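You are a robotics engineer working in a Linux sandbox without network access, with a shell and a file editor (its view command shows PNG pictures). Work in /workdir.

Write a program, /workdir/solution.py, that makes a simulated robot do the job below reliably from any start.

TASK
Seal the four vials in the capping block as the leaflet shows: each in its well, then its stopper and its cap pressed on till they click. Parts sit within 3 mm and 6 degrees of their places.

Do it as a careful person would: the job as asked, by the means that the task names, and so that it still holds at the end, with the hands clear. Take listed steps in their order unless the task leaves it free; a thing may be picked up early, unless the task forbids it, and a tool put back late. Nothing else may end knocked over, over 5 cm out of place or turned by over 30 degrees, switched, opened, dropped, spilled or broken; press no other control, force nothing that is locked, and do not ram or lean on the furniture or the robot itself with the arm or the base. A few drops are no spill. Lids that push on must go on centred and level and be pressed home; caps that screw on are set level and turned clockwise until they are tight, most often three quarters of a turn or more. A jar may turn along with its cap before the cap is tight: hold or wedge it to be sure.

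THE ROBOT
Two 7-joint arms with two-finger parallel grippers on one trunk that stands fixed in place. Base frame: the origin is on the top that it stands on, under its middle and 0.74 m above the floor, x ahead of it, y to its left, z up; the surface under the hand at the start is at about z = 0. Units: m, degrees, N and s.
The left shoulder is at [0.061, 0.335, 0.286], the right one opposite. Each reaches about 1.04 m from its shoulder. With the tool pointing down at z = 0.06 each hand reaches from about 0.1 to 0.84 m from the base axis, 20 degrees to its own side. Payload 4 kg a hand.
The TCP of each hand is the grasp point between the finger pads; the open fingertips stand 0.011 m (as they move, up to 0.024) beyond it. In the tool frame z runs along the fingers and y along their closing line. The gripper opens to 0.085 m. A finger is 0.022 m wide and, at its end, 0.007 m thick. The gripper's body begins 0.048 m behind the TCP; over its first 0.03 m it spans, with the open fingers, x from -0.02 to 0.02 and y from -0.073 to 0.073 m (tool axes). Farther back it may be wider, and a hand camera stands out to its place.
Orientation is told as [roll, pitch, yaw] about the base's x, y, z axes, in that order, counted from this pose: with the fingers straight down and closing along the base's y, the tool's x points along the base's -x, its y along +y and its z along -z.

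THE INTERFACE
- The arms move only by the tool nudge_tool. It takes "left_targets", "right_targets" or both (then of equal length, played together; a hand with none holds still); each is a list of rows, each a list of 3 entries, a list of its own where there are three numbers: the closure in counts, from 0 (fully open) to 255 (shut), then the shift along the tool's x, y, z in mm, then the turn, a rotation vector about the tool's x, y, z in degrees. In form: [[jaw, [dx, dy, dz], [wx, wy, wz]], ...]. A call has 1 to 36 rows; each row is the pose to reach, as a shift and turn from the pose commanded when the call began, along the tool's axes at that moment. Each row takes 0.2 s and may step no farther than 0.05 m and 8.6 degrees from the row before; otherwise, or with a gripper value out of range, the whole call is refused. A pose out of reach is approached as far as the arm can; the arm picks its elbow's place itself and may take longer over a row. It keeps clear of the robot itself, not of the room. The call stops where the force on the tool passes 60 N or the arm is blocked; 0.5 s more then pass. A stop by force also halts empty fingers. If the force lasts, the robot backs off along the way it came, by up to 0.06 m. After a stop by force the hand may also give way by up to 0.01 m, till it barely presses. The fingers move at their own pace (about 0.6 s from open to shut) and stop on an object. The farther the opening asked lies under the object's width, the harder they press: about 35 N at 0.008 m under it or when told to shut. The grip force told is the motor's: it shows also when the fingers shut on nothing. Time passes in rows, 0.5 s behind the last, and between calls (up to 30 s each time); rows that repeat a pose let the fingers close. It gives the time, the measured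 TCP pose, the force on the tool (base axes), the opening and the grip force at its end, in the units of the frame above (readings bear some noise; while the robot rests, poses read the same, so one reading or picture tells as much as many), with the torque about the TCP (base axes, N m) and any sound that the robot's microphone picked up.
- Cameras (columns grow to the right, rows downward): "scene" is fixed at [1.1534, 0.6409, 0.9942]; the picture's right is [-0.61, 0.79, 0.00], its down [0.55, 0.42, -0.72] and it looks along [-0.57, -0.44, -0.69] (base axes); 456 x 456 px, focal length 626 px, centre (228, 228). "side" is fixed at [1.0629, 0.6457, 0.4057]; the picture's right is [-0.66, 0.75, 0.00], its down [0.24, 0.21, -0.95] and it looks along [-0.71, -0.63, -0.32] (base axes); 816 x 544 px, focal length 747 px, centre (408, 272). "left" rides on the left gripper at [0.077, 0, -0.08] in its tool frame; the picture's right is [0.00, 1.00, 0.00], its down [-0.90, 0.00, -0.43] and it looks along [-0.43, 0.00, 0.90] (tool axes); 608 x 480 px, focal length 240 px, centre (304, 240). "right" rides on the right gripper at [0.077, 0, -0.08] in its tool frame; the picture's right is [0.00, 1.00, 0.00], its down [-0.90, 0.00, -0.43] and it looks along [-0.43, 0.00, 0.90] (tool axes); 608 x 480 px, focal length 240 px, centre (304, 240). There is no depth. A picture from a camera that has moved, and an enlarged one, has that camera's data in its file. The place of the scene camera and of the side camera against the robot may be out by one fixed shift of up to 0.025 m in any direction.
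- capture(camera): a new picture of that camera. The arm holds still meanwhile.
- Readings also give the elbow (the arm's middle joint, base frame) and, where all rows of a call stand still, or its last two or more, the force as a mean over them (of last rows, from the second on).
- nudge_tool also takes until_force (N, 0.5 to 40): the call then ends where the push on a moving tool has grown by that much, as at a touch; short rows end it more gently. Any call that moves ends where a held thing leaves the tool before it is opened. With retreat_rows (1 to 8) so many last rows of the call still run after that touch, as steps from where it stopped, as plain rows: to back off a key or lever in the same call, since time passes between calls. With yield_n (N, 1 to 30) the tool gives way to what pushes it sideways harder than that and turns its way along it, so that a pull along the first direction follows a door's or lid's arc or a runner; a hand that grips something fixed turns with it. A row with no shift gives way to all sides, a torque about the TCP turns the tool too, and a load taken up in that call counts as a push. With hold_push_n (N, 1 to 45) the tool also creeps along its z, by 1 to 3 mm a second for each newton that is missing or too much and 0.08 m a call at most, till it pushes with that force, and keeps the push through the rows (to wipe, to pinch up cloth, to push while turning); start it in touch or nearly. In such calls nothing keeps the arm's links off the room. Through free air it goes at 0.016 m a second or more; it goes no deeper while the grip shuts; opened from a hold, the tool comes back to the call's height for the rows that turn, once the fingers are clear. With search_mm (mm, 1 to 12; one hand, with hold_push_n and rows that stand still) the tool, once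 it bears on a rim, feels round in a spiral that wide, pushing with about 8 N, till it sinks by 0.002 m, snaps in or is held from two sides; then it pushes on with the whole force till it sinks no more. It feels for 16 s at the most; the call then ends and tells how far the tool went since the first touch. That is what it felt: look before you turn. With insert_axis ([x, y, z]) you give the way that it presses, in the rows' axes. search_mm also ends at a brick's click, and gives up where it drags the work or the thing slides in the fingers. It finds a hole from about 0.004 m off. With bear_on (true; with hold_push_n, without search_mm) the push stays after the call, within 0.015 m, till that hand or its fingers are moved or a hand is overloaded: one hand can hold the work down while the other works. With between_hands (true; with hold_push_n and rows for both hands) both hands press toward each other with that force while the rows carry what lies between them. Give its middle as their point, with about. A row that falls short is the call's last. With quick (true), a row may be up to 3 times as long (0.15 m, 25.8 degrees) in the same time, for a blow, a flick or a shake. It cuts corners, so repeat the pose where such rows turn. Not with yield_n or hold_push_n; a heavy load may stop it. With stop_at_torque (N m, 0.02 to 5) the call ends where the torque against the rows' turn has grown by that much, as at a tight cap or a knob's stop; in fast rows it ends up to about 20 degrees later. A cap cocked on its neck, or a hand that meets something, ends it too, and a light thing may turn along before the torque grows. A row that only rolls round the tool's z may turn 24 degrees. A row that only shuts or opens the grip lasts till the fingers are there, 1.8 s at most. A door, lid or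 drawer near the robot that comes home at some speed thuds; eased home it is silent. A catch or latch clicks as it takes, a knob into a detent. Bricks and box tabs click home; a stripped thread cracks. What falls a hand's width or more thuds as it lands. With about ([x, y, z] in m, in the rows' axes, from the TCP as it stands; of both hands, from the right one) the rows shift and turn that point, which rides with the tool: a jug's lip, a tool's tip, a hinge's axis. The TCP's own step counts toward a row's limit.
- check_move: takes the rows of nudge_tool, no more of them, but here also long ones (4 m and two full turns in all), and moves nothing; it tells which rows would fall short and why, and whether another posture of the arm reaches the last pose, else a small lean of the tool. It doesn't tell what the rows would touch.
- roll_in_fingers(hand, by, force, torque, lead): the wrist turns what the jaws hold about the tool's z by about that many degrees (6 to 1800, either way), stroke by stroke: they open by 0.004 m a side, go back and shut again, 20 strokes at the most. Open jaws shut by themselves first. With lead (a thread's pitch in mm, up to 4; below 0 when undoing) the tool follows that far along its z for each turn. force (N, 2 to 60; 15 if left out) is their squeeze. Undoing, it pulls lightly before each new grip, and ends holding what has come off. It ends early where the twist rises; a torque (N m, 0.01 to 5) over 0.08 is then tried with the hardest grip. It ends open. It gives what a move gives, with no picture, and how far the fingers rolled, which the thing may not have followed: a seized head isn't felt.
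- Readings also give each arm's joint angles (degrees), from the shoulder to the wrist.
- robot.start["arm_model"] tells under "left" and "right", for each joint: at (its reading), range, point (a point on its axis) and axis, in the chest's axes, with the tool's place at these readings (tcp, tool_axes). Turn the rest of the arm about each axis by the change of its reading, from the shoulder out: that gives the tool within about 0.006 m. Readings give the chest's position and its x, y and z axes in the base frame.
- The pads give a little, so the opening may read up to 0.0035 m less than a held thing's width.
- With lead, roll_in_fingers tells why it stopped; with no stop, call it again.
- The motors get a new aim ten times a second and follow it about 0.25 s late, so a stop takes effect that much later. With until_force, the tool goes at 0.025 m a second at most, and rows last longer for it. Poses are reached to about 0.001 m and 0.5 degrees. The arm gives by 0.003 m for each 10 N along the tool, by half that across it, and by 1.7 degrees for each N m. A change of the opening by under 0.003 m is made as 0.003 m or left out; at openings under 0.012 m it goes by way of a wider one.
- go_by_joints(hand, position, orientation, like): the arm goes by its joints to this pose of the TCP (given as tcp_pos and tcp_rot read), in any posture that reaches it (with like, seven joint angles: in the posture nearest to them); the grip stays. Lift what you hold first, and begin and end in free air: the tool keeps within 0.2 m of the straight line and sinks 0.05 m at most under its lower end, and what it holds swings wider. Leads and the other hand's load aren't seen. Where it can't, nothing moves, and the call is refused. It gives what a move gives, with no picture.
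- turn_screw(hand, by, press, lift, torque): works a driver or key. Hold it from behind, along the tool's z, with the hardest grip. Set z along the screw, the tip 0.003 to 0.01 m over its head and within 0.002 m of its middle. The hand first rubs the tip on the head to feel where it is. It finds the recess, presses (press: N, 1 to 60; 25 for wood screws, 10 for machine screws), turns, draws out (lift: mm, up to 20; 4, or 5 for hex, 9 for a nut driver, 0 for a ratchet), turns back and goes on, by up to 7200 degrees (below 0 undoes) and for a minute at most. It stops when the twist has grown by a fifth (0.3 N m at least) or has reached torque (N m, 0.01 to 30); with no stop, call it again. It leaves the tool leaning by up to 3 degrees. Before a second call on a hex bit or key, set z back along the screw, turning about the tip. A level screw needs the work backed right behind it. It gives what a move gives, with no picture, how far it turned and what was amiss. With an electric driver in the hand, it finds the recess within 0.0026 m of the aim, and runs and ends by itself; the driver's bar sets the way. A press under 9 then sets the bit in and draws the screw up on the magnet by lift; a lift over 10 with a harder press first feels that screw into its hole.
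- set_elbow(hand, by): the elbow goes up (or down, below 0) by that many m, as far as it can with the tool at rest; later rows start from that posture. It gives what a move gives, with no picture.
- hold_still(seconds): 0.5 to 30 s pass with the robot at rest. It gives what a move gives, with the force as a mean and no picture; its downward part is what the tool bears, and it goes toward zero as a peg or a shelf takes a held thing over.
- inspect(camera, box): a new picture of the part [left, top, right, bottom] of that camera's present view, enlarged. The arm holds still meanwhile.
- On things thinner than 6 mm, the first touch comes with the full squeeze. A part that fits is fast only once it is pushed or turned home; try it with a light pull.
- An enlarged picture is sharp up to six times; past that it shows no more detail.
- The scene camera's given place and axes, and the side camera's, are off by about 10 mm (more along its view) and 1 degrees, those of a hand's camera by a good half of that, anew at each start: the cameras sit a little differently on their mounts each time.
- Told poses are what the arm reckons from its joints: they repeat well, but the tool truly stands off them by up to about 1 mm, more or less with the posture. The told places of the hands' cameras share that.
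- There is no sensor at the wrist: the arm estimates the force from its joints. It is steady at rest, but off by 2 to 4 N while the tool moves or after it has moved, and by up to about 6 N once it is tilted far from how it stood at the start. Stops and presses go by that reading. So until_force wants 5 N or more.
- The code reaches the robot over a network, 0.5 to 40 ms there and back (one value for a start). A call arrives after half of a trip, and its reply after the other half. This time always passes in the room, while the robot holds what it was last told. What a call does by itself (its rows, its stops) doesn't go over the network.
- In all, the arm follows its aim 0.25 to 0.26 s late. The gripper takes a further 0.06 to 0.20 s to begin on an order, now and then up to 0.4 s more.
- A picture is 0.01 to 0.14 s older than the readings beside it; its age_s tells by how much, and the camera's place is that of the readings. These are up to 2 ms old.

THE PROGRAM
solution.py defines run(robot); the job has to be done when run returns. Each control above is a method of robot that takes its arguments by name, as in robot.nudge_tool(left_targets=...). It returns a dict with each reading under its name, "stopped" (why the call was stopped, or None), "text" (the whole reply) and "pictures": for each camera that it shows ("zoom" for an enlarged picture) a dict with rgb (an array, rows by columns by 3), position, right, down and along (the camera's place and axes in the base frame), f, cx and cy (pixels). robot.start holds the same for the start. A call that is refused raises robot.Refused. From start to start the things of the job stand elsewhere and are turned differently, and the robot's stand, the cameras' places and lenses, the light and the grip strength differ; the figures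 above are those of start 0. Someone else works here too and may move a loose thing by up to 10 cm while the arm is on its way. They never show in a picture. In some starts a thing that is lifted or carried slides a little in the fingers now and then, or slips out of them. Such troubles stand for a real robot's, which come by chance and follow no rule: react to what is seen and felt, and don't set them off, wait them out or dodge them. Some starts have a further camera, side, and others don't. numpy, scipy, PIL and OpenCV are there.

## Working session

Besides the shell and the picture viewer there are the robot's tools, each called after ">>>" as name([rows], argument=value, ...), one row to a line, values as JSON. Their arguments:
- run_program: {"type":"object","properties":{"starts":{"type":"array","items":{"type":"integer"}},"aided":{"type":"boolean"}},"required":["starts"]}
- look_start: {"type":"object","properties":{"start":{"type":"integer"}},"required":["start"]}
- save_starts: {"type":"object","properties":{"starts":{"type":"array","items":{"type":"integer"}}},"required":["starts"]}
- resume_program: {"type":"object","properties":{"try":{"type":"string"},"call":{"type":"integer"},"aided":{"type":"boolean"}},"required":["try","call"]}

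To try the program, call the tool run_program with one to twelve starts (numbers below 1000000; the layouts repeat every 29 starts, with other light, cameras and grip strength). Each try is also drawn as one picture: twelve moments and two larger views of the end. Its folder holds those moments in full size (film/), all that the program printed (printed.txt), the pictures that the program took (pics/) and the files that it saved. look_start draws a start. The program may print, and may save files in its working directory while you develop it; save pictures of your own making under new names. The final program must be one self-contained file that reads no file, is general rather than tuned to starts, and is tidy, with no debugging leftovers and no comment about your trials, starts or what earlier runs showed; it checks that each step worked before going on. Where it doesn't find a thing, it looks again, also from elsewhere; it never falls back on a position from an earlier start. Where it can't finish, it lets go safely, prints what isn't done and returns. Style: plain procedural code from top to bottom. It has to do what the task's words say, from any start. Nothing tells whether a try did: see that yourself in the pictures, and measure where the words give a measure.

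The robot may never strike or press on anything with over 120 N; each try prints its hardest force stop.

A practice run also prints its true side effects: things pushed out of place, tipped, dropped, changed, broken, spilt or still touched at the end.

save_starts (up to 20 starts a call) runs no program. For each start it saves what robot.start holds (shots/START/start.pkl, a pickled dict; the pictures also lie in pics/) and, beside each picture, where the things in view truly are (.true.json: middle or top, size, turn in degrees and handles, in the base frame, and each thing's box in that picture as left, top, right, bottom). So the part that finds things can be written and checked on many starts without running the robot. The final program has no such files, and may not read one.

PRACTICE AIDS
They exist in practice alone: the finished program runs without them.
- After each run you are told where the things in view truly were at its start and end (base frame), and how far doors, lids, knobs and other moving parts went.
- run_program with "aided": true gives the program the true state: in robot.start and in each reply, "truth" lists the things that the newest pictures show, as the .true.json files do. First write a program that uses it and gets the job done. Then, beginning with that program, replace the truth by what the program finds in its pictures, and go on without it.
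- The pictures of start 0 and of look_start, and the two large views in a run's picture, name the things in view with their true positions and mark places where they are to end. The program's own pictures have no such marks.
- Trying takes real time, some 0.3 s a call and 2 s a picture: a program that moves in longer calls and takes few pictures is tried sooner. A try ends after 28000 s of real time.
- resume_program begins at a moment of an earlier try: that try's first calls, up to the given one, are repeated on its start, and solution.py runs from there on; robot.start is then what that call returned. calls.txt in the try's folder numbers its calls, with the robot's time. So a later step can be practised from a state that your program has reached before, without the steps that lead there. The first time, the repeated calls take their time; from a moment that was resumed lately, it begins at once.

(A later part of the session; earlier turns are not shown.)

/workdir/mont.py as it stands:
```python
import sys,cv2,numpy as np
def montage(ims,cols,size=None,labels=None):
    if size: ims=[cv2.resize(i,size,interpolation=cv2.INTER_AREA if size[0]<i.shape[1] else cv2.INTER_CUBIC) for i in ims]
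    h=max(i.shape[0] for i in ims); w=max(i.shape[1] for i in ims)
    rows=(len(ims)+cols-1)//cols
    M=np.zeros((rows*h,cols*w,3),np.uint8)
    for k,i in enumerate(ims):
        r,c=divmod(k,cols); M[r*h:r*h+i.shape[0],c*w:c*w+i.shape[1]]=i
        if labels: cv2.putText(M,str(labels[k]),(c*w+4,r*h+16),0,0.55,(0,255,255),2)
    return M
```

View /workdir/v/b.png

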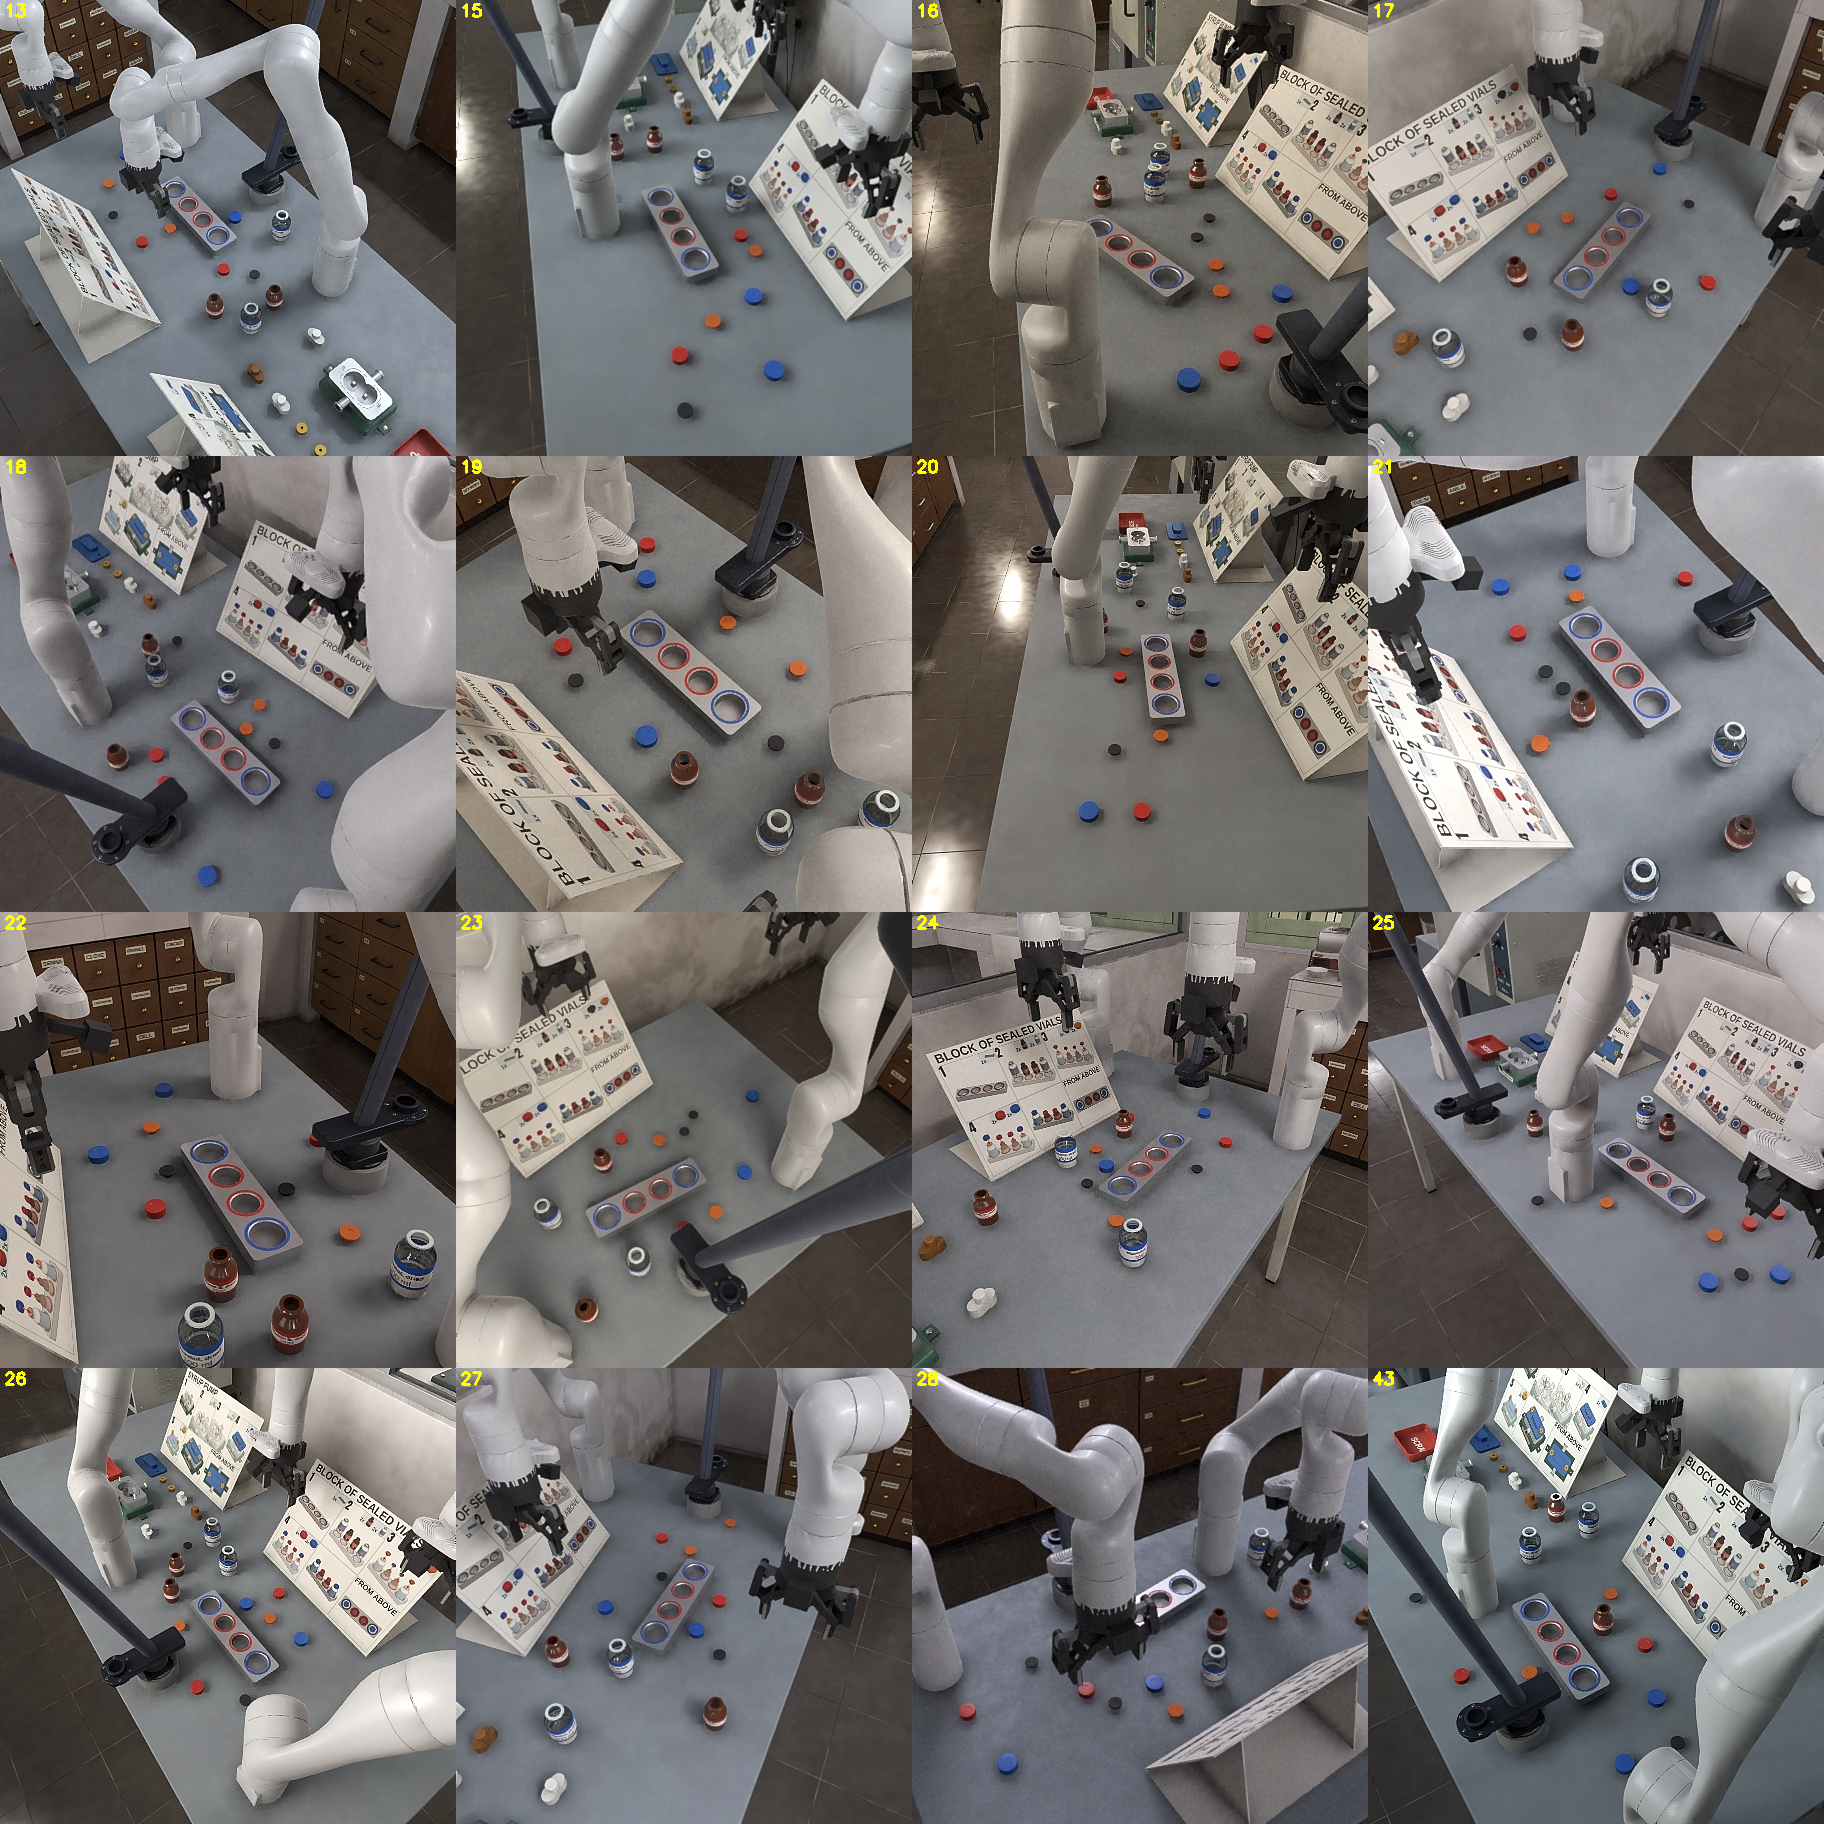

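View /workdir/v/c.png

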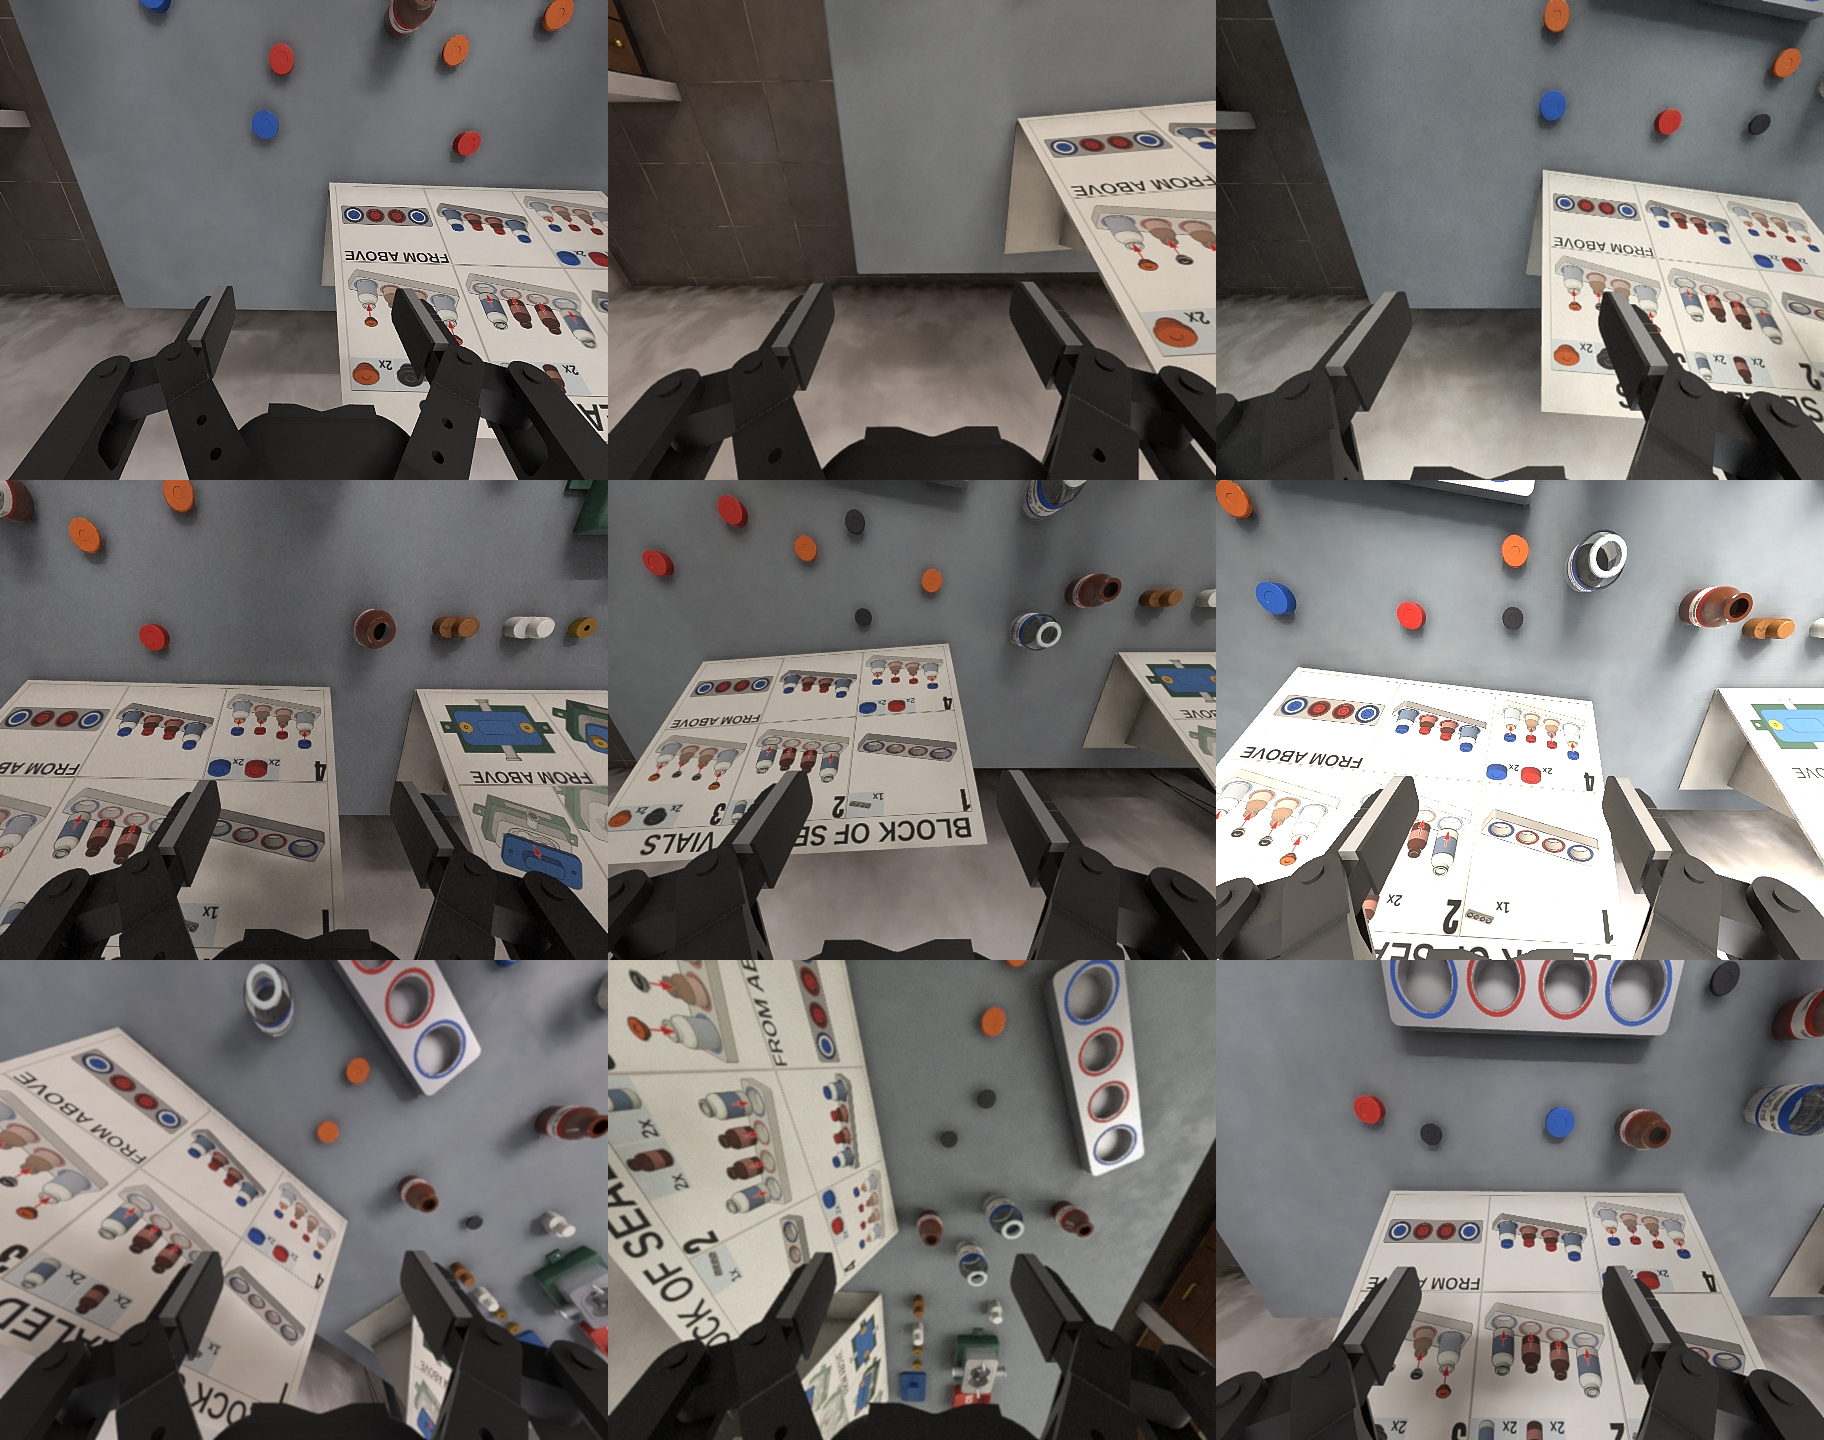

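```bash
cd /workdir; cat > camvar.py <<'E'
import pickle,json,glob,os
import numpy as np
from scipy.spatial.transform import Rotation as Ro
np.set_printoptions(precision=4,suppress=True)
R0=np.diag([-1.,1,-1])
for d in sorted(glob.glob('shots/*'),key=lambda x:int(x.split('/')[1])):
    if not os.path.exists(d+'/start.pkl'): continue
    s=pickle.load(open(d+'/start.pkl','rb'))
    o=d
    for h in ['left','right']:
        R=Ro.from_euler('xyz',s[h+'_tcp_rot'],degrees=True).as_matrix()@R0
        p=s['pictures'][h]
        o+=' | %s %s %s'%(R.T@(p['position']-s[h+'_tcp_pos']),R.T@p['along'],R.T@p['right'])
    print(o, list(s['pictures']))
E
python3 camvar.py
```

```text
shots/0 | [ 0.0771  0.0005 -0.0804] [-0.4296  0.0002  0.903 ] [0.0013 1.     0.0005] | [ 0.0784 -0.0001 -0.0798] [-0.4293  0.0006  0.9032] [0.0014 1.     0.    ] ['scene', 'right', 'left', 'side']
shots/1 | [ 0.0766  0.0002 -0.0804] [-0.4288 -0.0002  0.9033] [0.0008 1.     0.0006] | [ 0.0762  0.0012 -0.0799] [-0.4283 -0.0011  0.9036] [0.0012 1.     0.0017] ['scene', 'right', 'left', 'side']
shots/2 | [ 0.0767  0.0002 -0.0803] [-0.4287 -0.0004  0.9035] [0.0001 1.     0.0004] | [ 0.0751  0.0012 -0.0775] [-0.4292  0.0003  0.9032] [ 0.0003  1.     -0.0002] ['scene', 'right', 'left', 'side']
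shots/3 | [ 0.0773  0.0001 -0.0801] [-0.4308  0.0012  0.9024] [0.0026 1.     0.0001] | [ 0.0779 -0.0008 -0.0798] [-0.4309  0.0013  0.9024] [ 0.0018  1.     -0.0006] ['scene', 'right', 'left', 'side']
shots/4 | [ 0.0772  0.0001 -0.0801] [-0.4311 -0.0007  0.9023] [-0.0017  1.      0.    ] | [ 0.0782 -0.0005 -0.0798] [-0.4306  0.      0.9025] [-0.0013  1.     -0.0008] ['scene', 'right', 'left', 'side']
shots/5 | [ 0.0768  0.0003 -0.0803] [-0.4296  0.      0.903 ] [-0.0008  1.     -0.0004] | [ 0.0774  0.0016 -0.08  ] [-0.4304  0.0008  0.9027] [ 0.0003  1.     -0.0007] ['scene', 'right', 'left', 'side']
shots/6 | [ 0.0767 -0.0004 -0.0799] [-0.4301  0.0018  0.9027] [ 0.      1.     -0.0021] | [ 0.0754  0.0004 -0.0799] [-0.4293  0.0005  0.9032] [-0.0005  1.     -0.0009] ['scene', 'right', 'left', 'side']
shots/7 | [ 0.0766 -0.0002 -0.0804] [-0.4297  0.0015  0.903 ] [ 0.001   1.     -0.0011] | [ 0.0741  0.0008 -0.0767] [-0.4299  0.0015  0.9029] [ 0.0006  1.     -0.0013] ['scene', 'right', 'left', 'side']
shots/8 | [ 0.0775  0.0003 -0.0799] [-0.43    0.0001  0.9028] [0.0011 1.     0.0005] | [ 0.0783 -0.0004 -0.08  ] [-0.43   -0.0003  0.9029] [-0.0002  1.      0.0003] ['scene', 'right', 'left', 'side']
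shots/9 | [ 0.0773 -0.0003 -0.0802] [-0.429  -0.0014  0.9033] [0.0005 1.     0.0019] | [ 0.0768 -0.0016 -0.08  ] [-0.4286  0.0001  0.9034] [0.0012 1.     0.0006] ['scene', 'right', 'left', 'side']
shots/10 | [ 0.077  -0.0001 -0.0802] [-0.4303  0.0018  0.9027] [ 0.0005  1.     -0.0017] | [ 0.0756 -0.0004 -0.0797] [-0.4304  0.0011  0.9027] [-0.0001  1.     -0.0013] ['scene', 'right', 'left', 'side']
shots/11 | [ 0.0771 -0.0002 -0.0802] [-0.4303 -0.0002  0.9027] [-0.0018  1.     -0.0005] | [ 0.0773 -0.0009 -0.08  ] [-0.4304 -0.0007  0.9026] [-0.0019  1.     -0.0002] ['scene', 'right', 'left', 'side']
shots/12 | [ 0.0766 -0.0002 -0.0804] [-0.4309  0.0006  0.9024] [ 0.      1.     -0.0007] | [ 0.0755  0.0001 -0.0799] [-0.432   0.0011  0.9019] [ 0.0006  1.     -0.0009] ['scene', 'right', 'left', 'side']
shots/13 | [ 0.0765 -0.0001 -0.0803] [-0.4298 -0.0001  0.9029] [0.0005 1.     0.0003] | [ 0.0755 -0.0007 -0.08  ] [-0.4303  0.0012  0.9028] [ 0.0007  1.     -0.0009] ['scene', 'right', 'left', 'side']
shots/15 | [ 0.0767  0.0004 -0.0801] [-0.4297 -0.0014  0.9029] [-0.001   1.      0.0011] | [ 0.0774  0.0011 -0.0797] [-0.4301 -0.0005  0.9028] [-0.0005  1.      0.0004] ['scene', 'right', 'left', 'side']
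shots/16 | [ 0.0771 -0.0004 -0.0799] [-0.4314  0.0018  0.9022] [-0.0004  1.     -0.0021] | [ 0.0757 -0.0003 -0.0799] [-0.4313  0.0005  0.9023] [-0.0003  1.     -0.0007] ['scene', 'right', 'left', 'side']
shots/17 | [ 0.0773  0.0005 -0.08  ] [-0.4297  0.0013  0.903 ] [-0.0006  1.     -0.0015] | [ 0.0782 -0.     -0.0801] [-0.4291 -0.      0.9033] [-0.0006  1.     -0.0004] ['scene', 'right', 'left', 'side']
shots/18 | [ 0.0769 -0.0002 -0.0801] [-0.4312 -0.      0.9022] [-0.0005  1.     -0.0003] | [ 0.0761 -0.0016 -0.0798] [-0.4315 -0.001   0.9021] [-0.0015  1.      0.0004] ['scene', 'right', 'left', 'side']
shots/19 | [ 0.0766  0.0003 -0.0802] [-0.43    0.0001  0.9029] [0.0002 1.     0.    ] | [ 0.0772  0.0011 -0.0798] [-0.4306 -0.0002  0.9025] [-0.0008  1.     -0.0001] ['scene', 'right', 'left', 'side']
shots/20 | [ 0.0769 -0.0001 -0.08  ] [-0.4288 -0.0006  0.9034] [-0.0018  1.     -0.0001] | [ 0.0759 -0.0001 -0.0797] [-0.4297  0.0005  0.903 ] [-0.0012  1.     -0.0012] ['scene', 'right', 'left', 'side']
shots/21 | [ 0.077   0.0004 -0.0803] [-0.4297  0.0019  0.903 ] [-0.0006  1.     -0.0023] | [ 0.0776  0.0009 -0.0799] [-0.4293  0.0023  0.9031] [-0.0002  1.     -0.0025] ['scene', 'right', 'left', 'side']
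shots/22 | [ 0.0765  0.0003 -0.0802] [-0.43    0.0009  0.9028] [-0.0001  1.     -0.0011] | [ 0.0775  0.0017 -0.0797] [-0.4301  0.0002  0.9028] [-0.0005  1.     -0.0005] ['scene', 'right', 'left', 'side']
shots/23 | [ 0.0772 -0.0005 -0.0802] [-0.4295 -0.001   0.9031] [0.     1.     0.0012] | [ 0.0781 -0.0017 -0.0792] [-0.4298  0.0002  0.903 ] [0.0011 1.     0.0004] ['scene', 'right', 'left', 'side']
shots/24 | [ 0.0771  0.     -0.0799] [-0.4293  0.0006  0.9032] [ 0.0001  1.     -0.0006] | [ 0.0774 -0.0006 -0.0801] [-0.4286  0.0011  0.9035] [-0.0001  1.     -0.0013] ['scene', 'right', 'left', 'side']
shots/25 | [ 0.0763  0.0003 -0.08  ] [-0.4309  0.0003  0.9023] [-0.0006  1.     -0.0005] | [ 0.0775  0.0015 -0.08  ] [-0.4307 -0.0004  0.9025] [-0.0006  1.      0.0002] ['scene', 'right', 'left', 'side']
shots/26 | [ 0.0771 -0.0001 -0.0801] [-0.4302  0.0017  0.9027] [-0.0002  1.     -0.002 ] | [ 0.0761 -0.0014 -0.0799] [-0.4302  0.0016  0.9028] [-0.0007  1.     -0.0021] ['scene', 'right', 'left', 'side']
shots/27 | [ 0.0769  0.0002 -0.0801] [-0.4291  0.0006  0.9033] [-0.0014  1.     -0.0013] | [ 0.0771  0.0011 -0.0802] [-0.4301  0.0001  0.9028] [-0.0004  1.     -0.0004] ['scene', 'right', 'left', 'side']
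shots/28 | [ 0.0765  0.0002 -0.0804] [-0.4307  0.0001  0.9025] [-0.0001  1.     -0.0001] | [ 0.0769  0.0014 -0.0798] [-0.4308  0.0002  0.9024] [ 0.      1.     -0.0001] ['scene', 'right', 'left', 'side']
shots/29 | [ 0.0767  0.0003 -0.0803] [-0.4292  0.0009  0.9033] [ 0.0007  1.     -0.0007] | [ 0.0776  0.001  -0.0797] [-0.4298  0.0004  0.9029] [ 0.0001  1.     -0.0003] ['scene', 'right', 'left', 'side']
shots/30 | [ 0.0773 -0.0001 -0.0801] [-0.4306 -0.0009  0.9026] [0.0011 1.     0.0015] | [ 0.0767 -0.001  -0.0797] [-0.4305 -0.001   0.9027] [-0.      1.      0.0011] ['scene', 'right', 'left', 'side']
shots/31 | [ 0.0769 -0.0004 -0.0801] [-0.4314  0.0008  0.9022] [ 0.0002  1.     -0.0009] | [ 0.0758 -0.0009 -0.0797] [-0.4316  0.0002  0.902 ] [0.0012 1.     0.0005] ['scene', 'right', 'left', 'side']
shots/43 | [ 0.0767  0.     -0.0798] [-0.4309 -0.0002  0.9025] [0.0004 1.     0.0004] | [ 0.0762  0.001  -0.0801] [-0.4304 -0.0006  0.9026] [-0.0004  1.      0.0005] ['scene', 'right', 'left', 'side']
```

>>> look_start(start=22)

```text
time_s: 0.0
left_tcp_pos: [0.4587, 0.0333, 0.2432]
left_tcp_rot: [0.0, 0.0, 0.0]
left_contact_force: [0.0, 0.0, 0.0]
left_moment: [0.0, 0.0, 0.0]
left_grip_width: 0.0853
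left_gripper_force: 0.0
left_joint angles: [26.5, 29.6, -16.3, 80.3, 8.4, 71.3, 136.6]
left_elbow: [0.2469, 0.2429, 0.6529]
right_tcp_pos: [0.41, -0.4362, 0.2744]
right_tcp_rot: [0.1, 0.0, 0.0]
right_contact_force: [0.0, 0.0, 0.0]
right_moment: [0.0, 0.0, 0.0]
right_grip_width: 0.0853
right_gripper_force: 0.0
right_joint angles: [42.3, 24.8, 84.0, 103.2, -25.6, 75.6, -132.1]
right_elbow: [0.202, -0.2151, 0.665]
chest position: [-0.0, 0.0, 0.286]
chest axes: [[1.0, -0.0004, 0.0], [0.0004, 1.0, 0.0], [0.0, 0.0, 1.0]]
pictures: runs/003_start22/pics/000_scene.png, runs/003_start22/pics/000_right.png, runs/003_start22/pics/000_left.png, runs/003_start22/pics/000_side.png
```

```bash
cd /workdir; cat > lib0.py <<'E'
import numpy as np, pickle, time
from scipy.spatial.transform import Rotation as Ro
R0=np.diag([-1.,1,-1])
S={}
def rot(rpy): return Ro.from_euler('xyz',rpy,degrees=True).as_matrix()@R0
def note(r):
    S.update({k:v for k,v in r.items() if k!='pictures'}); return r
def pose(h): return np.array(S[h+'_tcp_pos']),rot(S[h+'_tcp_rot'])
JAW={'left':0,'right':0}
def rows_to(h,p,R,jaw,step=0.045,turn=8.0,n=None):
    p0,Rc=pose(h)
    d=Rc.T@(np.array(p)-p0); w=Ro.from_matrix(Rc.T@R).as_rotvec(degrees=True)
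    n=n or int(max(1,np.ceil(np.linalg.norm(d)/step),np.ceil(np.linalg.norm(w)/turn)))
    return [[int(jaw),list(map(float,d*1000*k/n)),list(map(float,w*k/n))] for k in range(1,n+1)]
def go(robot,h,p,yaw=None,jaw=None,step=0.045,R=None,**kw):
    if jaw is not None: JAW[h]=jaw
    if R is None: R=rot([0,0,yaw]) if yaw is not None else pose(h)[1]
    r=note(robot.nudge_tool(**{h+'_targets':rows_to(h,p,R,JAW[h],step)},**kw))
    print('go',h,np.round(p,4),yaw,'->',S[h+'_tcp_pos'],S[h+'_tcp_rot'],'F',S[h+'_contact_force'],'w',S[h+'_grip_width'],S[h+'_gripper_force'],'t',S['time_s'],r['stopped'],list(r.get('pictures',{})))
    return r
E
cat > exp1.py <<'E'
def run(robot):
    note(robot.start)
    print(robot.start.keys()); print(robot.start.get('truth'))
    t=time.time()
    r=go(robot,'right',[0.35,0.1,0.2],0); print(r['text']); print(r.keys(),time.time()-t)
    t=time.time(); r=robot.capture(camera='right'); print(r['text'],r.keys(),time.time()-t)
    t=time.time(); r=robot.inspect(camera='right',box=[200,100,400,260]); print(r['text'],{k:(v if k!='rgb' else v.shape) for k,v in r['pictures']['zoom'].items()},time.time()-t)
    t=time.time(); r=robot.inspect(camera='right',box=[0,0,608,480]); print(r['text'],{k:(v if k!='rgb' else v.shape) for k,v in r['pictures']['zoom'].items()},time.time()-t)
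    t=time.time(); r=robot.inspect(camera='right',box=[280,260,340,320]); print(r['text'],{k:(v if k!='rgb' else v.shape) for k,v in r['pictures']['zoom'].items()},time.time()-t)
    for tgt,yaw in [([0.012,-0.083,0.025],0),([0.012,-0.083,0.025],90),([0.012,-0.083,0.025],-90),([0.012,-0.083,0.025],170),([0.073,0.067,0.025],0),([0.073,0.067,0.025],170),([0.049,0.432,0.08],0),([1.0,0.3,0.08],0)]:
        t=time.time()
        r=robot.check_move(right_targets=rows_to('right',tgt,rot([0,0,yaw]),0,n=1))
        print(tgt,yaw,r['text'],[k for k in r.keys()],time.time()-t)
    r=go(robot,'right',[0.406,0.195,0.09],0)
    robot.capture(camera='right')
    for j in range(0,256,15):
        r=go(robot,'right',[0.406,0.195,0.09],0,jaw=j)
E
cat lib0.py exp1.py > solution.py
```

```text
(no output)
```

>>> run_program(starts=[0], aided=true)

```text
start 0: the program ran to its end; ended at 26 s after 33 calls; force stops 0; side effects: none; picture: runs/004_start0/film.png
truly, at the start (base frame, m): vial capping block middle [0.375, 0.1, 0.013], turned -180.0 degrees; large clear vial middle [0.501, -0.038, 0.044], turned 48.0 degrees; small amber vial middle [0.576, 0.259, 0.035], turned 58.0 degrees; small amber vial middle [0.699, 0.227, 0.035], turned 179.0 degrees; large clear vial middle [0.713, -0.037, 0.044], turned -5.0 degrees; orange vial stopper middle [0.517, 0.18, 0.006], turned 51.0 degrees; blue vial cap middle [0.27, -0.052, 0.007], turned -53.0 degrees; black vial stopper middle [0.134, -0.035, 0.006], turned 95.0 degrees; red vial cap middle [0.27, 0.203, 0.007], turned 113.0 degrees; black vial stopper middle [0.073, 0.067, 0.006], turned -173.0 degrees; red vial cap middle [0.184, 0.105, 0.007], turned 78.0 degrees; orange vial stopper middle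 [0.012, -0.083, 0.006], turned 58.0 degrees; blue vial cap middle [0.406, 0.195, 0.007], turned -58.0 degrees; vial sealing leaflet middle [0.39, -0.241, 0.133], turned -174.0 degrees
truly, at the end (base frame, m): vial capping block middle [0.375, 0.1, 0.013], turned -180.0 degrees; large clear vial middle [0.501, -0.038, 0.044], turned 48.0 degrees; small amber vial middle [0.576, 0.259, 0.035], turned 58.0 degrees; small amber vial middle [0.699, 0.227, 0.035], turned 179.0 degrees; large clear vial middle [0.713, -0.037, 0.044], turned -5.0 degrees; orange vial stopper middle [0.517, 0.18, 0.006], turned 51.0 degrees; blue vial cap middle [0.27, -0.052, 0.007], turned -53.0 degrees; black vial stopper middle [0.134, -0.035, 0.006], turned 95.0 degrees; red vial cap middle [0.27, 0.203, 0.007], turned 113.0 degrees; black vial stopper middle [0.073, 0.067, 0.006], turned -173.0 degrees; red vial cap middle [0.184, 0.105, 0.007], turned 78.0 degrees; orange vial stopper middle [0.012, -0.083, 0.006], turned 58.0 degrees; blue vial cap middle [0.406, 0.195, 0.007], turned -58.0 degrees; vial sealing leaflet middle [0.39, -0.241, 0.133], turned -174.0 degrees; white pump rotor middle [0.83, 0.1, 0.018], turned -180.0 degrees
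 short by 0.456 m and 0.0 degrees; no clear posture reaches the last pose from here) ['stopped', 'text', 'right hand would fall short', 'truth', 'pictures'] 0.6187946796417236
go right [0.406 0.195 0.09 ] 0 -> [0.4065, 0.1953, 0.0907] [0.0, 0.0, -0.1] F [-0.6, 1.3, 0.7] w 0.0851 0.1 t 3.9 None []
go right [0.406 0.195 0.09 ] 0 -> [0.4063, 0.1949, 0.0897] [0.0, 0.0, -0.1] F [-0.2, 1.3, 0.8] w 0.0851 0.1 t 5.4 None []
go right [0.406 0.195 0.09 ] 0 -> [0.405, 0.1952, 0.0907] [0.0, 0.0, 0.4] F [0.4, 0.8, 0.6] w 0.08 0.1 t 6.6 None []
go right [0.406 0.195 0.09 ] 0 -> [0.4063, 0.1951, 0.0894] [0.0, 0.0, -0.1] F [-0.2, -0.2, 1.6] w 0.0752 0.1 t 7.8 None []
go right [0.406 0.195 0.09 ] 0 -> [0.4063, 0.1951, 0.0894] [0.0, 0.0, -0.1] F [-0.2, -0.2, 1.7] w 0.0704 0.0 t 9.1 None []
go right [0.406 0.195 0.09 ] 0 -> [0.4064, 0.195, 0.0909] [0.0, 0.0, -0.1] F [-0.5, -0.9, 0.9] w 0.0653 0.0 t 10.3 None []
go right [0.406 0.195 0.09 ] 0 -> [0.4055, 0.1943, 0.0898] [0.0, 0.0, -0.1] F [-1.1, 0.2, 0.8] w 0.0605 0.0 t 11.5 None []
go right [0.406 0.195 0.09 ] 0 -> [0.4055, 0.1956, 0.0898] [0.0, 0.0, 0.4] F [-0.4, 0.9, 0.7] w 0.0552 0.0 t 12.7 None []
go right [0.406 0.195 0.09 ] 0 -> [0.4063, 0.195, 0.09] [0.0, 0.0, -0.1] F [-0.2, 0.1, 1.4] w 0.0504 0.1 t 13.9 None []
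go right [0.406 0.195 0.09 ] 0 -> [0.4064, 0.195, 0.0899] [0.0, 0.0, -0.1] F [-0.3, 0.1, 1.5] w 0.0451 0.0 t 15.2 None []
go right [0.406 0.195 0.09 ] 0 -> [0.4064, 0.195, 0.0899] [0.0, 0.0, -0.1] F [-0.2, 0.0, 1.4] w 0.0403 0.1 t 16.4 None []
go right [0.406 0.195 0.09 ] 0 -> [0.4054, 0.1951, 0.0908] [0.1, -0.1, 0.4] F [0.6, -1.0, 1.8] w 0.0352 0.2 t 17.6 None []
go right [0.406 0.195 0.09 ] 0 -> [0.4063, 0.1947, 0.0895] [0.0, 0.0, -0.1] F [-0.5, 0.9, 1.8] w 0.0304 0.0 t 18.8 None []
go right [0.406 0.195 0.09 ] 0 -> [0.4057, 0.1954, 0.0895] [0.0, 0.0, -0.1] F [-0.8, 0.3, 1.9] w 0.0253 0.1 t 20.1 None []
go right [0.406 0.195 0.09 ] 0 -> [0.4063, 0.1943, 0.0908] [0.0, -0.1, -0.1] F [-1.4, 1.2, 2.7] w 0.0203 0.0 t 21.3 None []
go right [0.406 0.195 0.09 ] 0 -> [0.4056, 0.1952, 0.0898] [0.0, 0.0, -0.1] F [-0.4, 1.0, 1.8] w 0.0152 0.0 t 22.5 None []
go right [0.406 0.195 0.09 ] 0 -> [0.4056, 0.1952, 0.0897] [0.0, -0.1, -0.1] F [-0.4, 1.1, 1.9] w 0.0104 0.1 t 23.7 None []
go right [0.406 0.195 0.09 ] 0 -> [0.4064, 0.1944, 0.0907] [0.0, -0.1, 0.4] F [-1.0, 1.0, 2.6] w 0.0045 0.0 t 24.9 None []
go right [0.406 0.195 0.09 ] 0 -> [0.4056, 0.1956, 0.0897] [-0.1, 0.2, -0.1] F [0.6, -0.6, 0.8] w 0.0 27.6 t 26.2 None []
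```

```bash
cd /workdir; ls -R runs/004_start0 | head -60; cut -c1-900 runs/004_start0/printed.txt | head -90; cat runs/004_start0/calls.txt | cut -c1-200 | head
```

```text
runs/004_start0:
calls.txt
film
film.png
pics
printed.txt
solution.py

runs/004_start0/film:
00_0s.png
01_0s.png
02_5s.png
03_5s.png
04_12s.png
05_12s.png
06_18s.png
07_18s.png
08_24s.png
09_24s.png
10_26s.png
11_26s.png

runs/004_start0/pics:
000_left.json
000_left.png
000_right.json
000_right.png
000_scene.json
000_scene.png
000_side.json
000_side.png
002_right.json
002_right.png
003_zoom.json
003_zoom.png
004_zoom.json
004_zoom.png
005_zoom.json
005_zoom.png
015_right.json
015_right.png
dict_keys(['stopped', 'text', 'time_s', 'left_tcp_pos', 'left_tcp_rot', 'left_contact_force', 'left_moment', 'left_grip_width', 'left_gripper_force', 'left_joint angles', 'left_elbow', 'right_tcp_pos', 'right_tcp_rot', 'right_contact_force', 'right_moment', 'right_grip_width', 'right_gripper_force', 'right_joint angles', 'right_elbow', 'chest position', 'chest axes', 'truth', 'pictures', 'arm_model'])
[{'name': 'vial capping block', 'centre': [0.375, 0.1, 0.013], 'size': [0.28, 0.076, 0.026], 'yaw': -180.0, 'tilt': 0, 'foot_top_z': [0.0, 0.026]}, {'name': 'large clear vial', 'centre': [0.501, -0.038, 0.044], 'size': [0.049, 0.049, 0.088], 'yaw': 48.0, 'tilt': 0, 'foot_top_z': [0.0, 0.088]}, {'name': 'small amber vial', 'centre': [0.576, 0.259, 0.035], 'size': [0.042, 0.042, 0.07], 'yaw': 58.0, 'tilt': 0, 'foot_top_z': [0.0, 0.07]}, {'name': 'small amber vial', 'centre': [0.699, 0.227, 0.035], 'size': [0.042, 0.042, 0.07], 'yaw': 179.0, 'tilt': 0, 'foot_top_z': [0.0, 0.07]}, {'name': 'large clear vial', 'centre': [0.713, -0.037, 0.044], 'size': [0.049, 0.049, 0.088], 'yaw': -5.0, 'tilt': 0, 'foot_top_z': [0.0, 0.088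]}, {'name': 'orange vial stopper', 'centre': [0.517, 0.18, 0.006], 'size': [0.031, 0.031, 0.012], 'yaw': 51.0, 'tilt': 0, 'foot_top_z': [0.0, 0.012]}, {'name': 'blue vial c
go right [0.35 0.1  0.2 ] 0 -> [0.3493, 0.1, 0.1995] [-0.1, 0.0, -0.1] F [0.3, -0.4, 1.5] w 0.0851 0.0 t 1.7 None []
time_s: 1.7
left_tcp_pos: [0.5149, 0.4702, 0.2517]
left_tcp_rot: [0.0, 0.0, 0.0]
left_contact_force: [0.1, 0.0, -0.1]
left_moment: [0.01, 0.01, 0.0]
left_grip_width: 0.0851
left_gripper_force: 0.0
left_joint angles: [9.1, 28.7, 41.7, 85.3, -19.5, 73.4, -145.3]
left_elbow: [0.264, 0.304, 0.6532]
right_tcp_pos: [0.3493, 0.1, 0.1995]
right_tcp_rot: [-0.1, 0.0, -0.1]
right_contact_force: [0.3, -0.4, 1.5]
right_moment: [0.09, 0.16, 0.32]
right_grip_width: 0.0851
right_gripper_force: 0.0
right_joint angles: [48.1, 34.3, -13.2, 80.3, 8.1, 66.5, 117.6]
right_elbow: [0.2219, -0.1578, 0.6342]
right joints allow a turn about the tool's z of: [340.0, -90.0]
chest position: [0.0002, 0.0001, 0.2856]
chest axes: [[1.0, 0.0001, 0.0], [-0.0001, 1.0, 0.0], [0.0, 0.0, 1.0]]
dict_keys(['stopped', 'text', 'time_s', 'left_tcp_pos', 'left_tcp_rot', 'left_contact_force', 'left_moment', 'left_grip_width', 'left_gripper_force', 'left_joint angles', 'left_elbow', 'right_tcp_pos', 'right_tcp_rot', 'right_contact_force', 'right_moment', 'right_grip_width', 'right_gripper_force', 'right_joint angles', 'right_elbow', "right joints allow a turn about the tool's z of", 'chest position', 'chest axes', 'truth', 'pictures']) 1.2488799095153809
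taken dict_keys(['stopped', 'text', 'taken', 'truth', 'pictures']) 1.2495625019073486
3.00 times; it has an f, cx and cy of its own {'position': array([0.2712, 0.1005, 0.2795]), 'right': array([ 4.0e-04,  1.0e+00, -2.1e-03]), 'down': array([9.031e-01, 5.000e-04, 4.294e-01]), 'along': array([ 0.4294, -0.0021, -0.9031]), 'f': 721.0, 'cx': 316.0, 'cy': 420.0, 'age_s': 0.025, 'rgb': (480, 608, 3)} 1.0306496620178223
1.00 times; it has an f, cx and cy of its own {'position': array([0.2712, 0.1005, 0.2795]), 'right': array([ 4.0e-04,  1.0e+00, -1.9e-03]), 'down': array([9.031e-01, 4.000e-04, 4.294e-01]), 'along': array([ 0.4294, -0.0019, -0.9031]), 'f': 240.3, 'cx': 304.0, 'cy': 240.0, 'age_s': 0.035, 'rgb': (480, 608, 3)} 1.088916540145874
8.00 times; it has an f, cx and cy of its own {'position': array([0.2712, 0.1005, 0.2795]), 'right': array([ 5.0e-04,  1.0e+00, -1.6e-03]), 'down': array([9.031e-01, 3.000e-04, 4.295e-01]), 'along': array([ 0.4295, -0.0017, -0.9031]), 'f': 1922.8, 'cx': 256.0, 'cy': -160.0, 'age_s': 0.021, 'rgb': (480, 608, 3)} 0.8303205966949463
[0.012, -0.083, 0.025] 0 right hand would fall short: row 1 (row 1: the arm would meet the robot's body; short by 0.066 m and 0.0 degrees; no clear posture reaches the last pose from here) ['stopped', 'text', 'right hand would fall short', 'truth', 'pictures'] 0.5399844646453857
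[0.012, -0.083, 0.025] 90 right hand would fall short: row 1 (row 1: the arm would meet the robot's body; short by 0.099 m and 21.0 degrees; another posture of the arm reaches the last pose) ['stopped', 'text', 'right hand would fall short', 'truth', 'pictures'] 0.5423872470855713
[0.012, -0.083, 0.025] -90 right hand would fall short: row 1 (row 1: the arm would meet the robot's body; short by 0.049 m and 10.0 degrees; no clear posture reaches the last pose from here; it does with the tool turned by [0.0, 15.0, 0.0] degrees about the base axes) ['stopped', 'text', 'right hand would fall short', 'truth', 'pictures'] 0.6828489303588867
[0.012, -0.083, 0.025] 170 right hand would fall short: row 1 (row 1: the arm would meet the robot's body; short by 0.035 m and 15.0 degrees; no clear posture reaches the last pose from here) ['stopped', 'text', 'right hand would fall short', 'truth', 'pictures'] 0.7807633876800537
[0.073, 0.067, 0.025] 0 every row is in reach ['stopped', 'text', 'every row is in reach', 'truth', 'pictures'] 0.13907980918884277
[0.073, 0.067, 0.025] 170 right hand would fall short: row 1 (row 1: joint 6, 7 at its end (1 is at the shoulder); short by 0.036 m and 19.0 degrees; another posture of the arm reaches the last pose) ['stopped', 'text', 'right hand would fall short', 'truth', 'pictures'] 0.7386453151702881
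[0.049, 0.432, 0.08] 0 right hand would fall short: row 1 (row 1: the arm would meet the other arm; short by 0.264 m and 0.0 degrees; no clear posture reaches the last pose from here) ['stopped', 'text', 'right hand would fall short', 'truth', 'pictures'] 0.5371220111846924
[1.0, 0.3, 0.08] 0 right hand would fall short: row 1 (row 1: joint 4 at its end (1 is at the shoulder); short by 0.456 m and 0.0 degrees; no clear posture reaches the last pose from here) ['stopped', 'text', 'right hand would fall short', 'truth', 'pictures'] 0.6187946796417236
go right [0.406 0.195 0.09 ] 0 -> [0.4065, 0.1953, 0.0907] [0.0, 0.0, -0.1] F [-0.6, 1.3, 0.7] w 0.0851 0.1 t 3.9 None []
go right [0.406 0.195 0.09 ] 0 -> [0.4063, 0.1949, 0.0897] [0.0, 0.0, -0.1] F [-0.2, 1.3, 0.8] w 0.0851 0.1 t 5.4 None []
go right [0.406 0.195 0.09 ] 0 -> [0.405, 0.1952, 0.0907] [0.0, 0.0, 0.4] F [0.4, 0.8, 0.6] w 0.08 0.1 t 6.6 None []
go right [0.406 0.195 0.09 ] 0 -> [0.4063, 0.1951, 0.0894] [0.0, 0.0, -0.1] F [-0.2, -0.2, 1.6] w 0.0752 0.1 t 7.8 None []
go right [0.406 0.195 0.09 ] 0 -> [0.4063, 0.1951, 0.0894] [0.0, 0.0, -0.1] F [-0.2, -0.2, 1.7] w 0.0704 0.0 t 9.1 None []
go right [0.406 0.195 0.09 ] 0 -> [0.4064, 0.195, 0.0909] [0.0, 0.0, -0.1] F [-0.5, -0.9, 0.9] w 0.0653 0.0 t 10.3 None []
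go right [0.406 0.195 0.09 ] 0 -> [0.4055, 0.1943, 0.0898] [0.0, 0.0, -0.1] F [-1.1, 0.2, 0.8] w 0.0605 0.0 t 11.5 None []
go right [0.406 0.195 0.09 ] 0 -> [0.4055, 0.1956, 0.0898] [0.0, 0.0, 0.4] F [-0.4, 0.9, 0.7] w 0.0552 0.0 t 12.7 None []
go right [0.406 0.195 0.09 ] 0 -> [0.4063, 0.195, 0.09] [0.0, 0.0, -0.1] F [-0.2, 0.1, 1.4] w 0.0504 0.1 t 13.9 None []
go right [0.406 0.195 0.09 ] 0 -> [0.4064, 0.195, 0.0899] [0.0, 0.0, -0.1] F [-0.3, 0.1, 1.5] w 0.0451 0.0 t 15.2 None []
go right [0.406 0.195 0.09 ] 0 -> [0.4064, 0.195, 0.0899] [0.0, 0.0, -0.1] F [-0.2, 0.0, 1.4] w 0.0403 0.1 t 16.4 None []
go right [0.406 0.195 0.09 ] 0 -> [0.4054, 0.1951, 0.0908] [0.1, -0.1, 0.4] F [0.6, -1.0, 1.8] w 0.0352 0.2 t 17.6 None []
go right [0.406 0.195 0.09 ] 0 -> [0.4063, 0.1947, 0.0895] [0.0, 0.0, -0.1] F [-0.5, 0.9, 1.8] w 0.0304 0.0 t 18.8 None []
go right [0.406 0.195 0.09 ] 0 -> [0.4057, 0.1954, 0.0895] [0.0, 0.0, -0.1] F [-0.8, 0.3, 1.9] w 0.0253 0.1 t 20.1 None []
go right [0.406 0.195 0.09 ] 0 -> [0.4063, 0.1943, 0.0908] [0.0, -0.1, -0.1] F [-1.4, 1.2, 2.7] w 0.0203 0.0 t 21.3 None []
go right [0.406 0.195 0.09 ] 0 -> [0.4056, 0.1952, 0.0898] [0.0, 0.0, -0.1] F [-0.4, 1.0, 1.8] w 0.0152 0.0 t 22.5 None []
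go right [0.406 0.195 0.09 ] 0 -> [0.4056, 0.1952, 0.0897] [0.0, -0.1, -0.1] F [-0.4, 1.1, 1.9] w 0.0104 0.1 t 23.7 None []
go right [0.406 0.195 0.09 ] 0 -> [0.4064, 0.1944, 0.0907] [0.0, -0.1, 0.4] F [-1.0, 1.0, 2.6] w 0.0045 0.0 t 24.9 None []
go right [0.406 0.195 0.09 ] 0 -> [0.4056, 0.1956, 0.0897] [-0.1, 0.2, -0.1] F [0.6, -0.6, 0.8] w 0.0 27.6 t 26.2 None []
1 1.7 s nudge_tool
2 1.7 s capture
3 1.8 s inspect
4 1.8 s inspect
5 1.8 s inspect
6 1.8 s check_move
7 1.8 s check_move
8 1.8 s check_move
9 1.8 s check_move
10 1.8 s check_move
```

```bash
cd /workdir; python3 -c "
import cv2
from mont import *
d='runs/004_start0/pics/'
cv2.imwrite('v/c.png',montage([cv2.imread(d+f) for f in ['002_right.png','003_zoom.png','005_zoom.png','015_right.png']],2))
"
```

```text
(no output)
```

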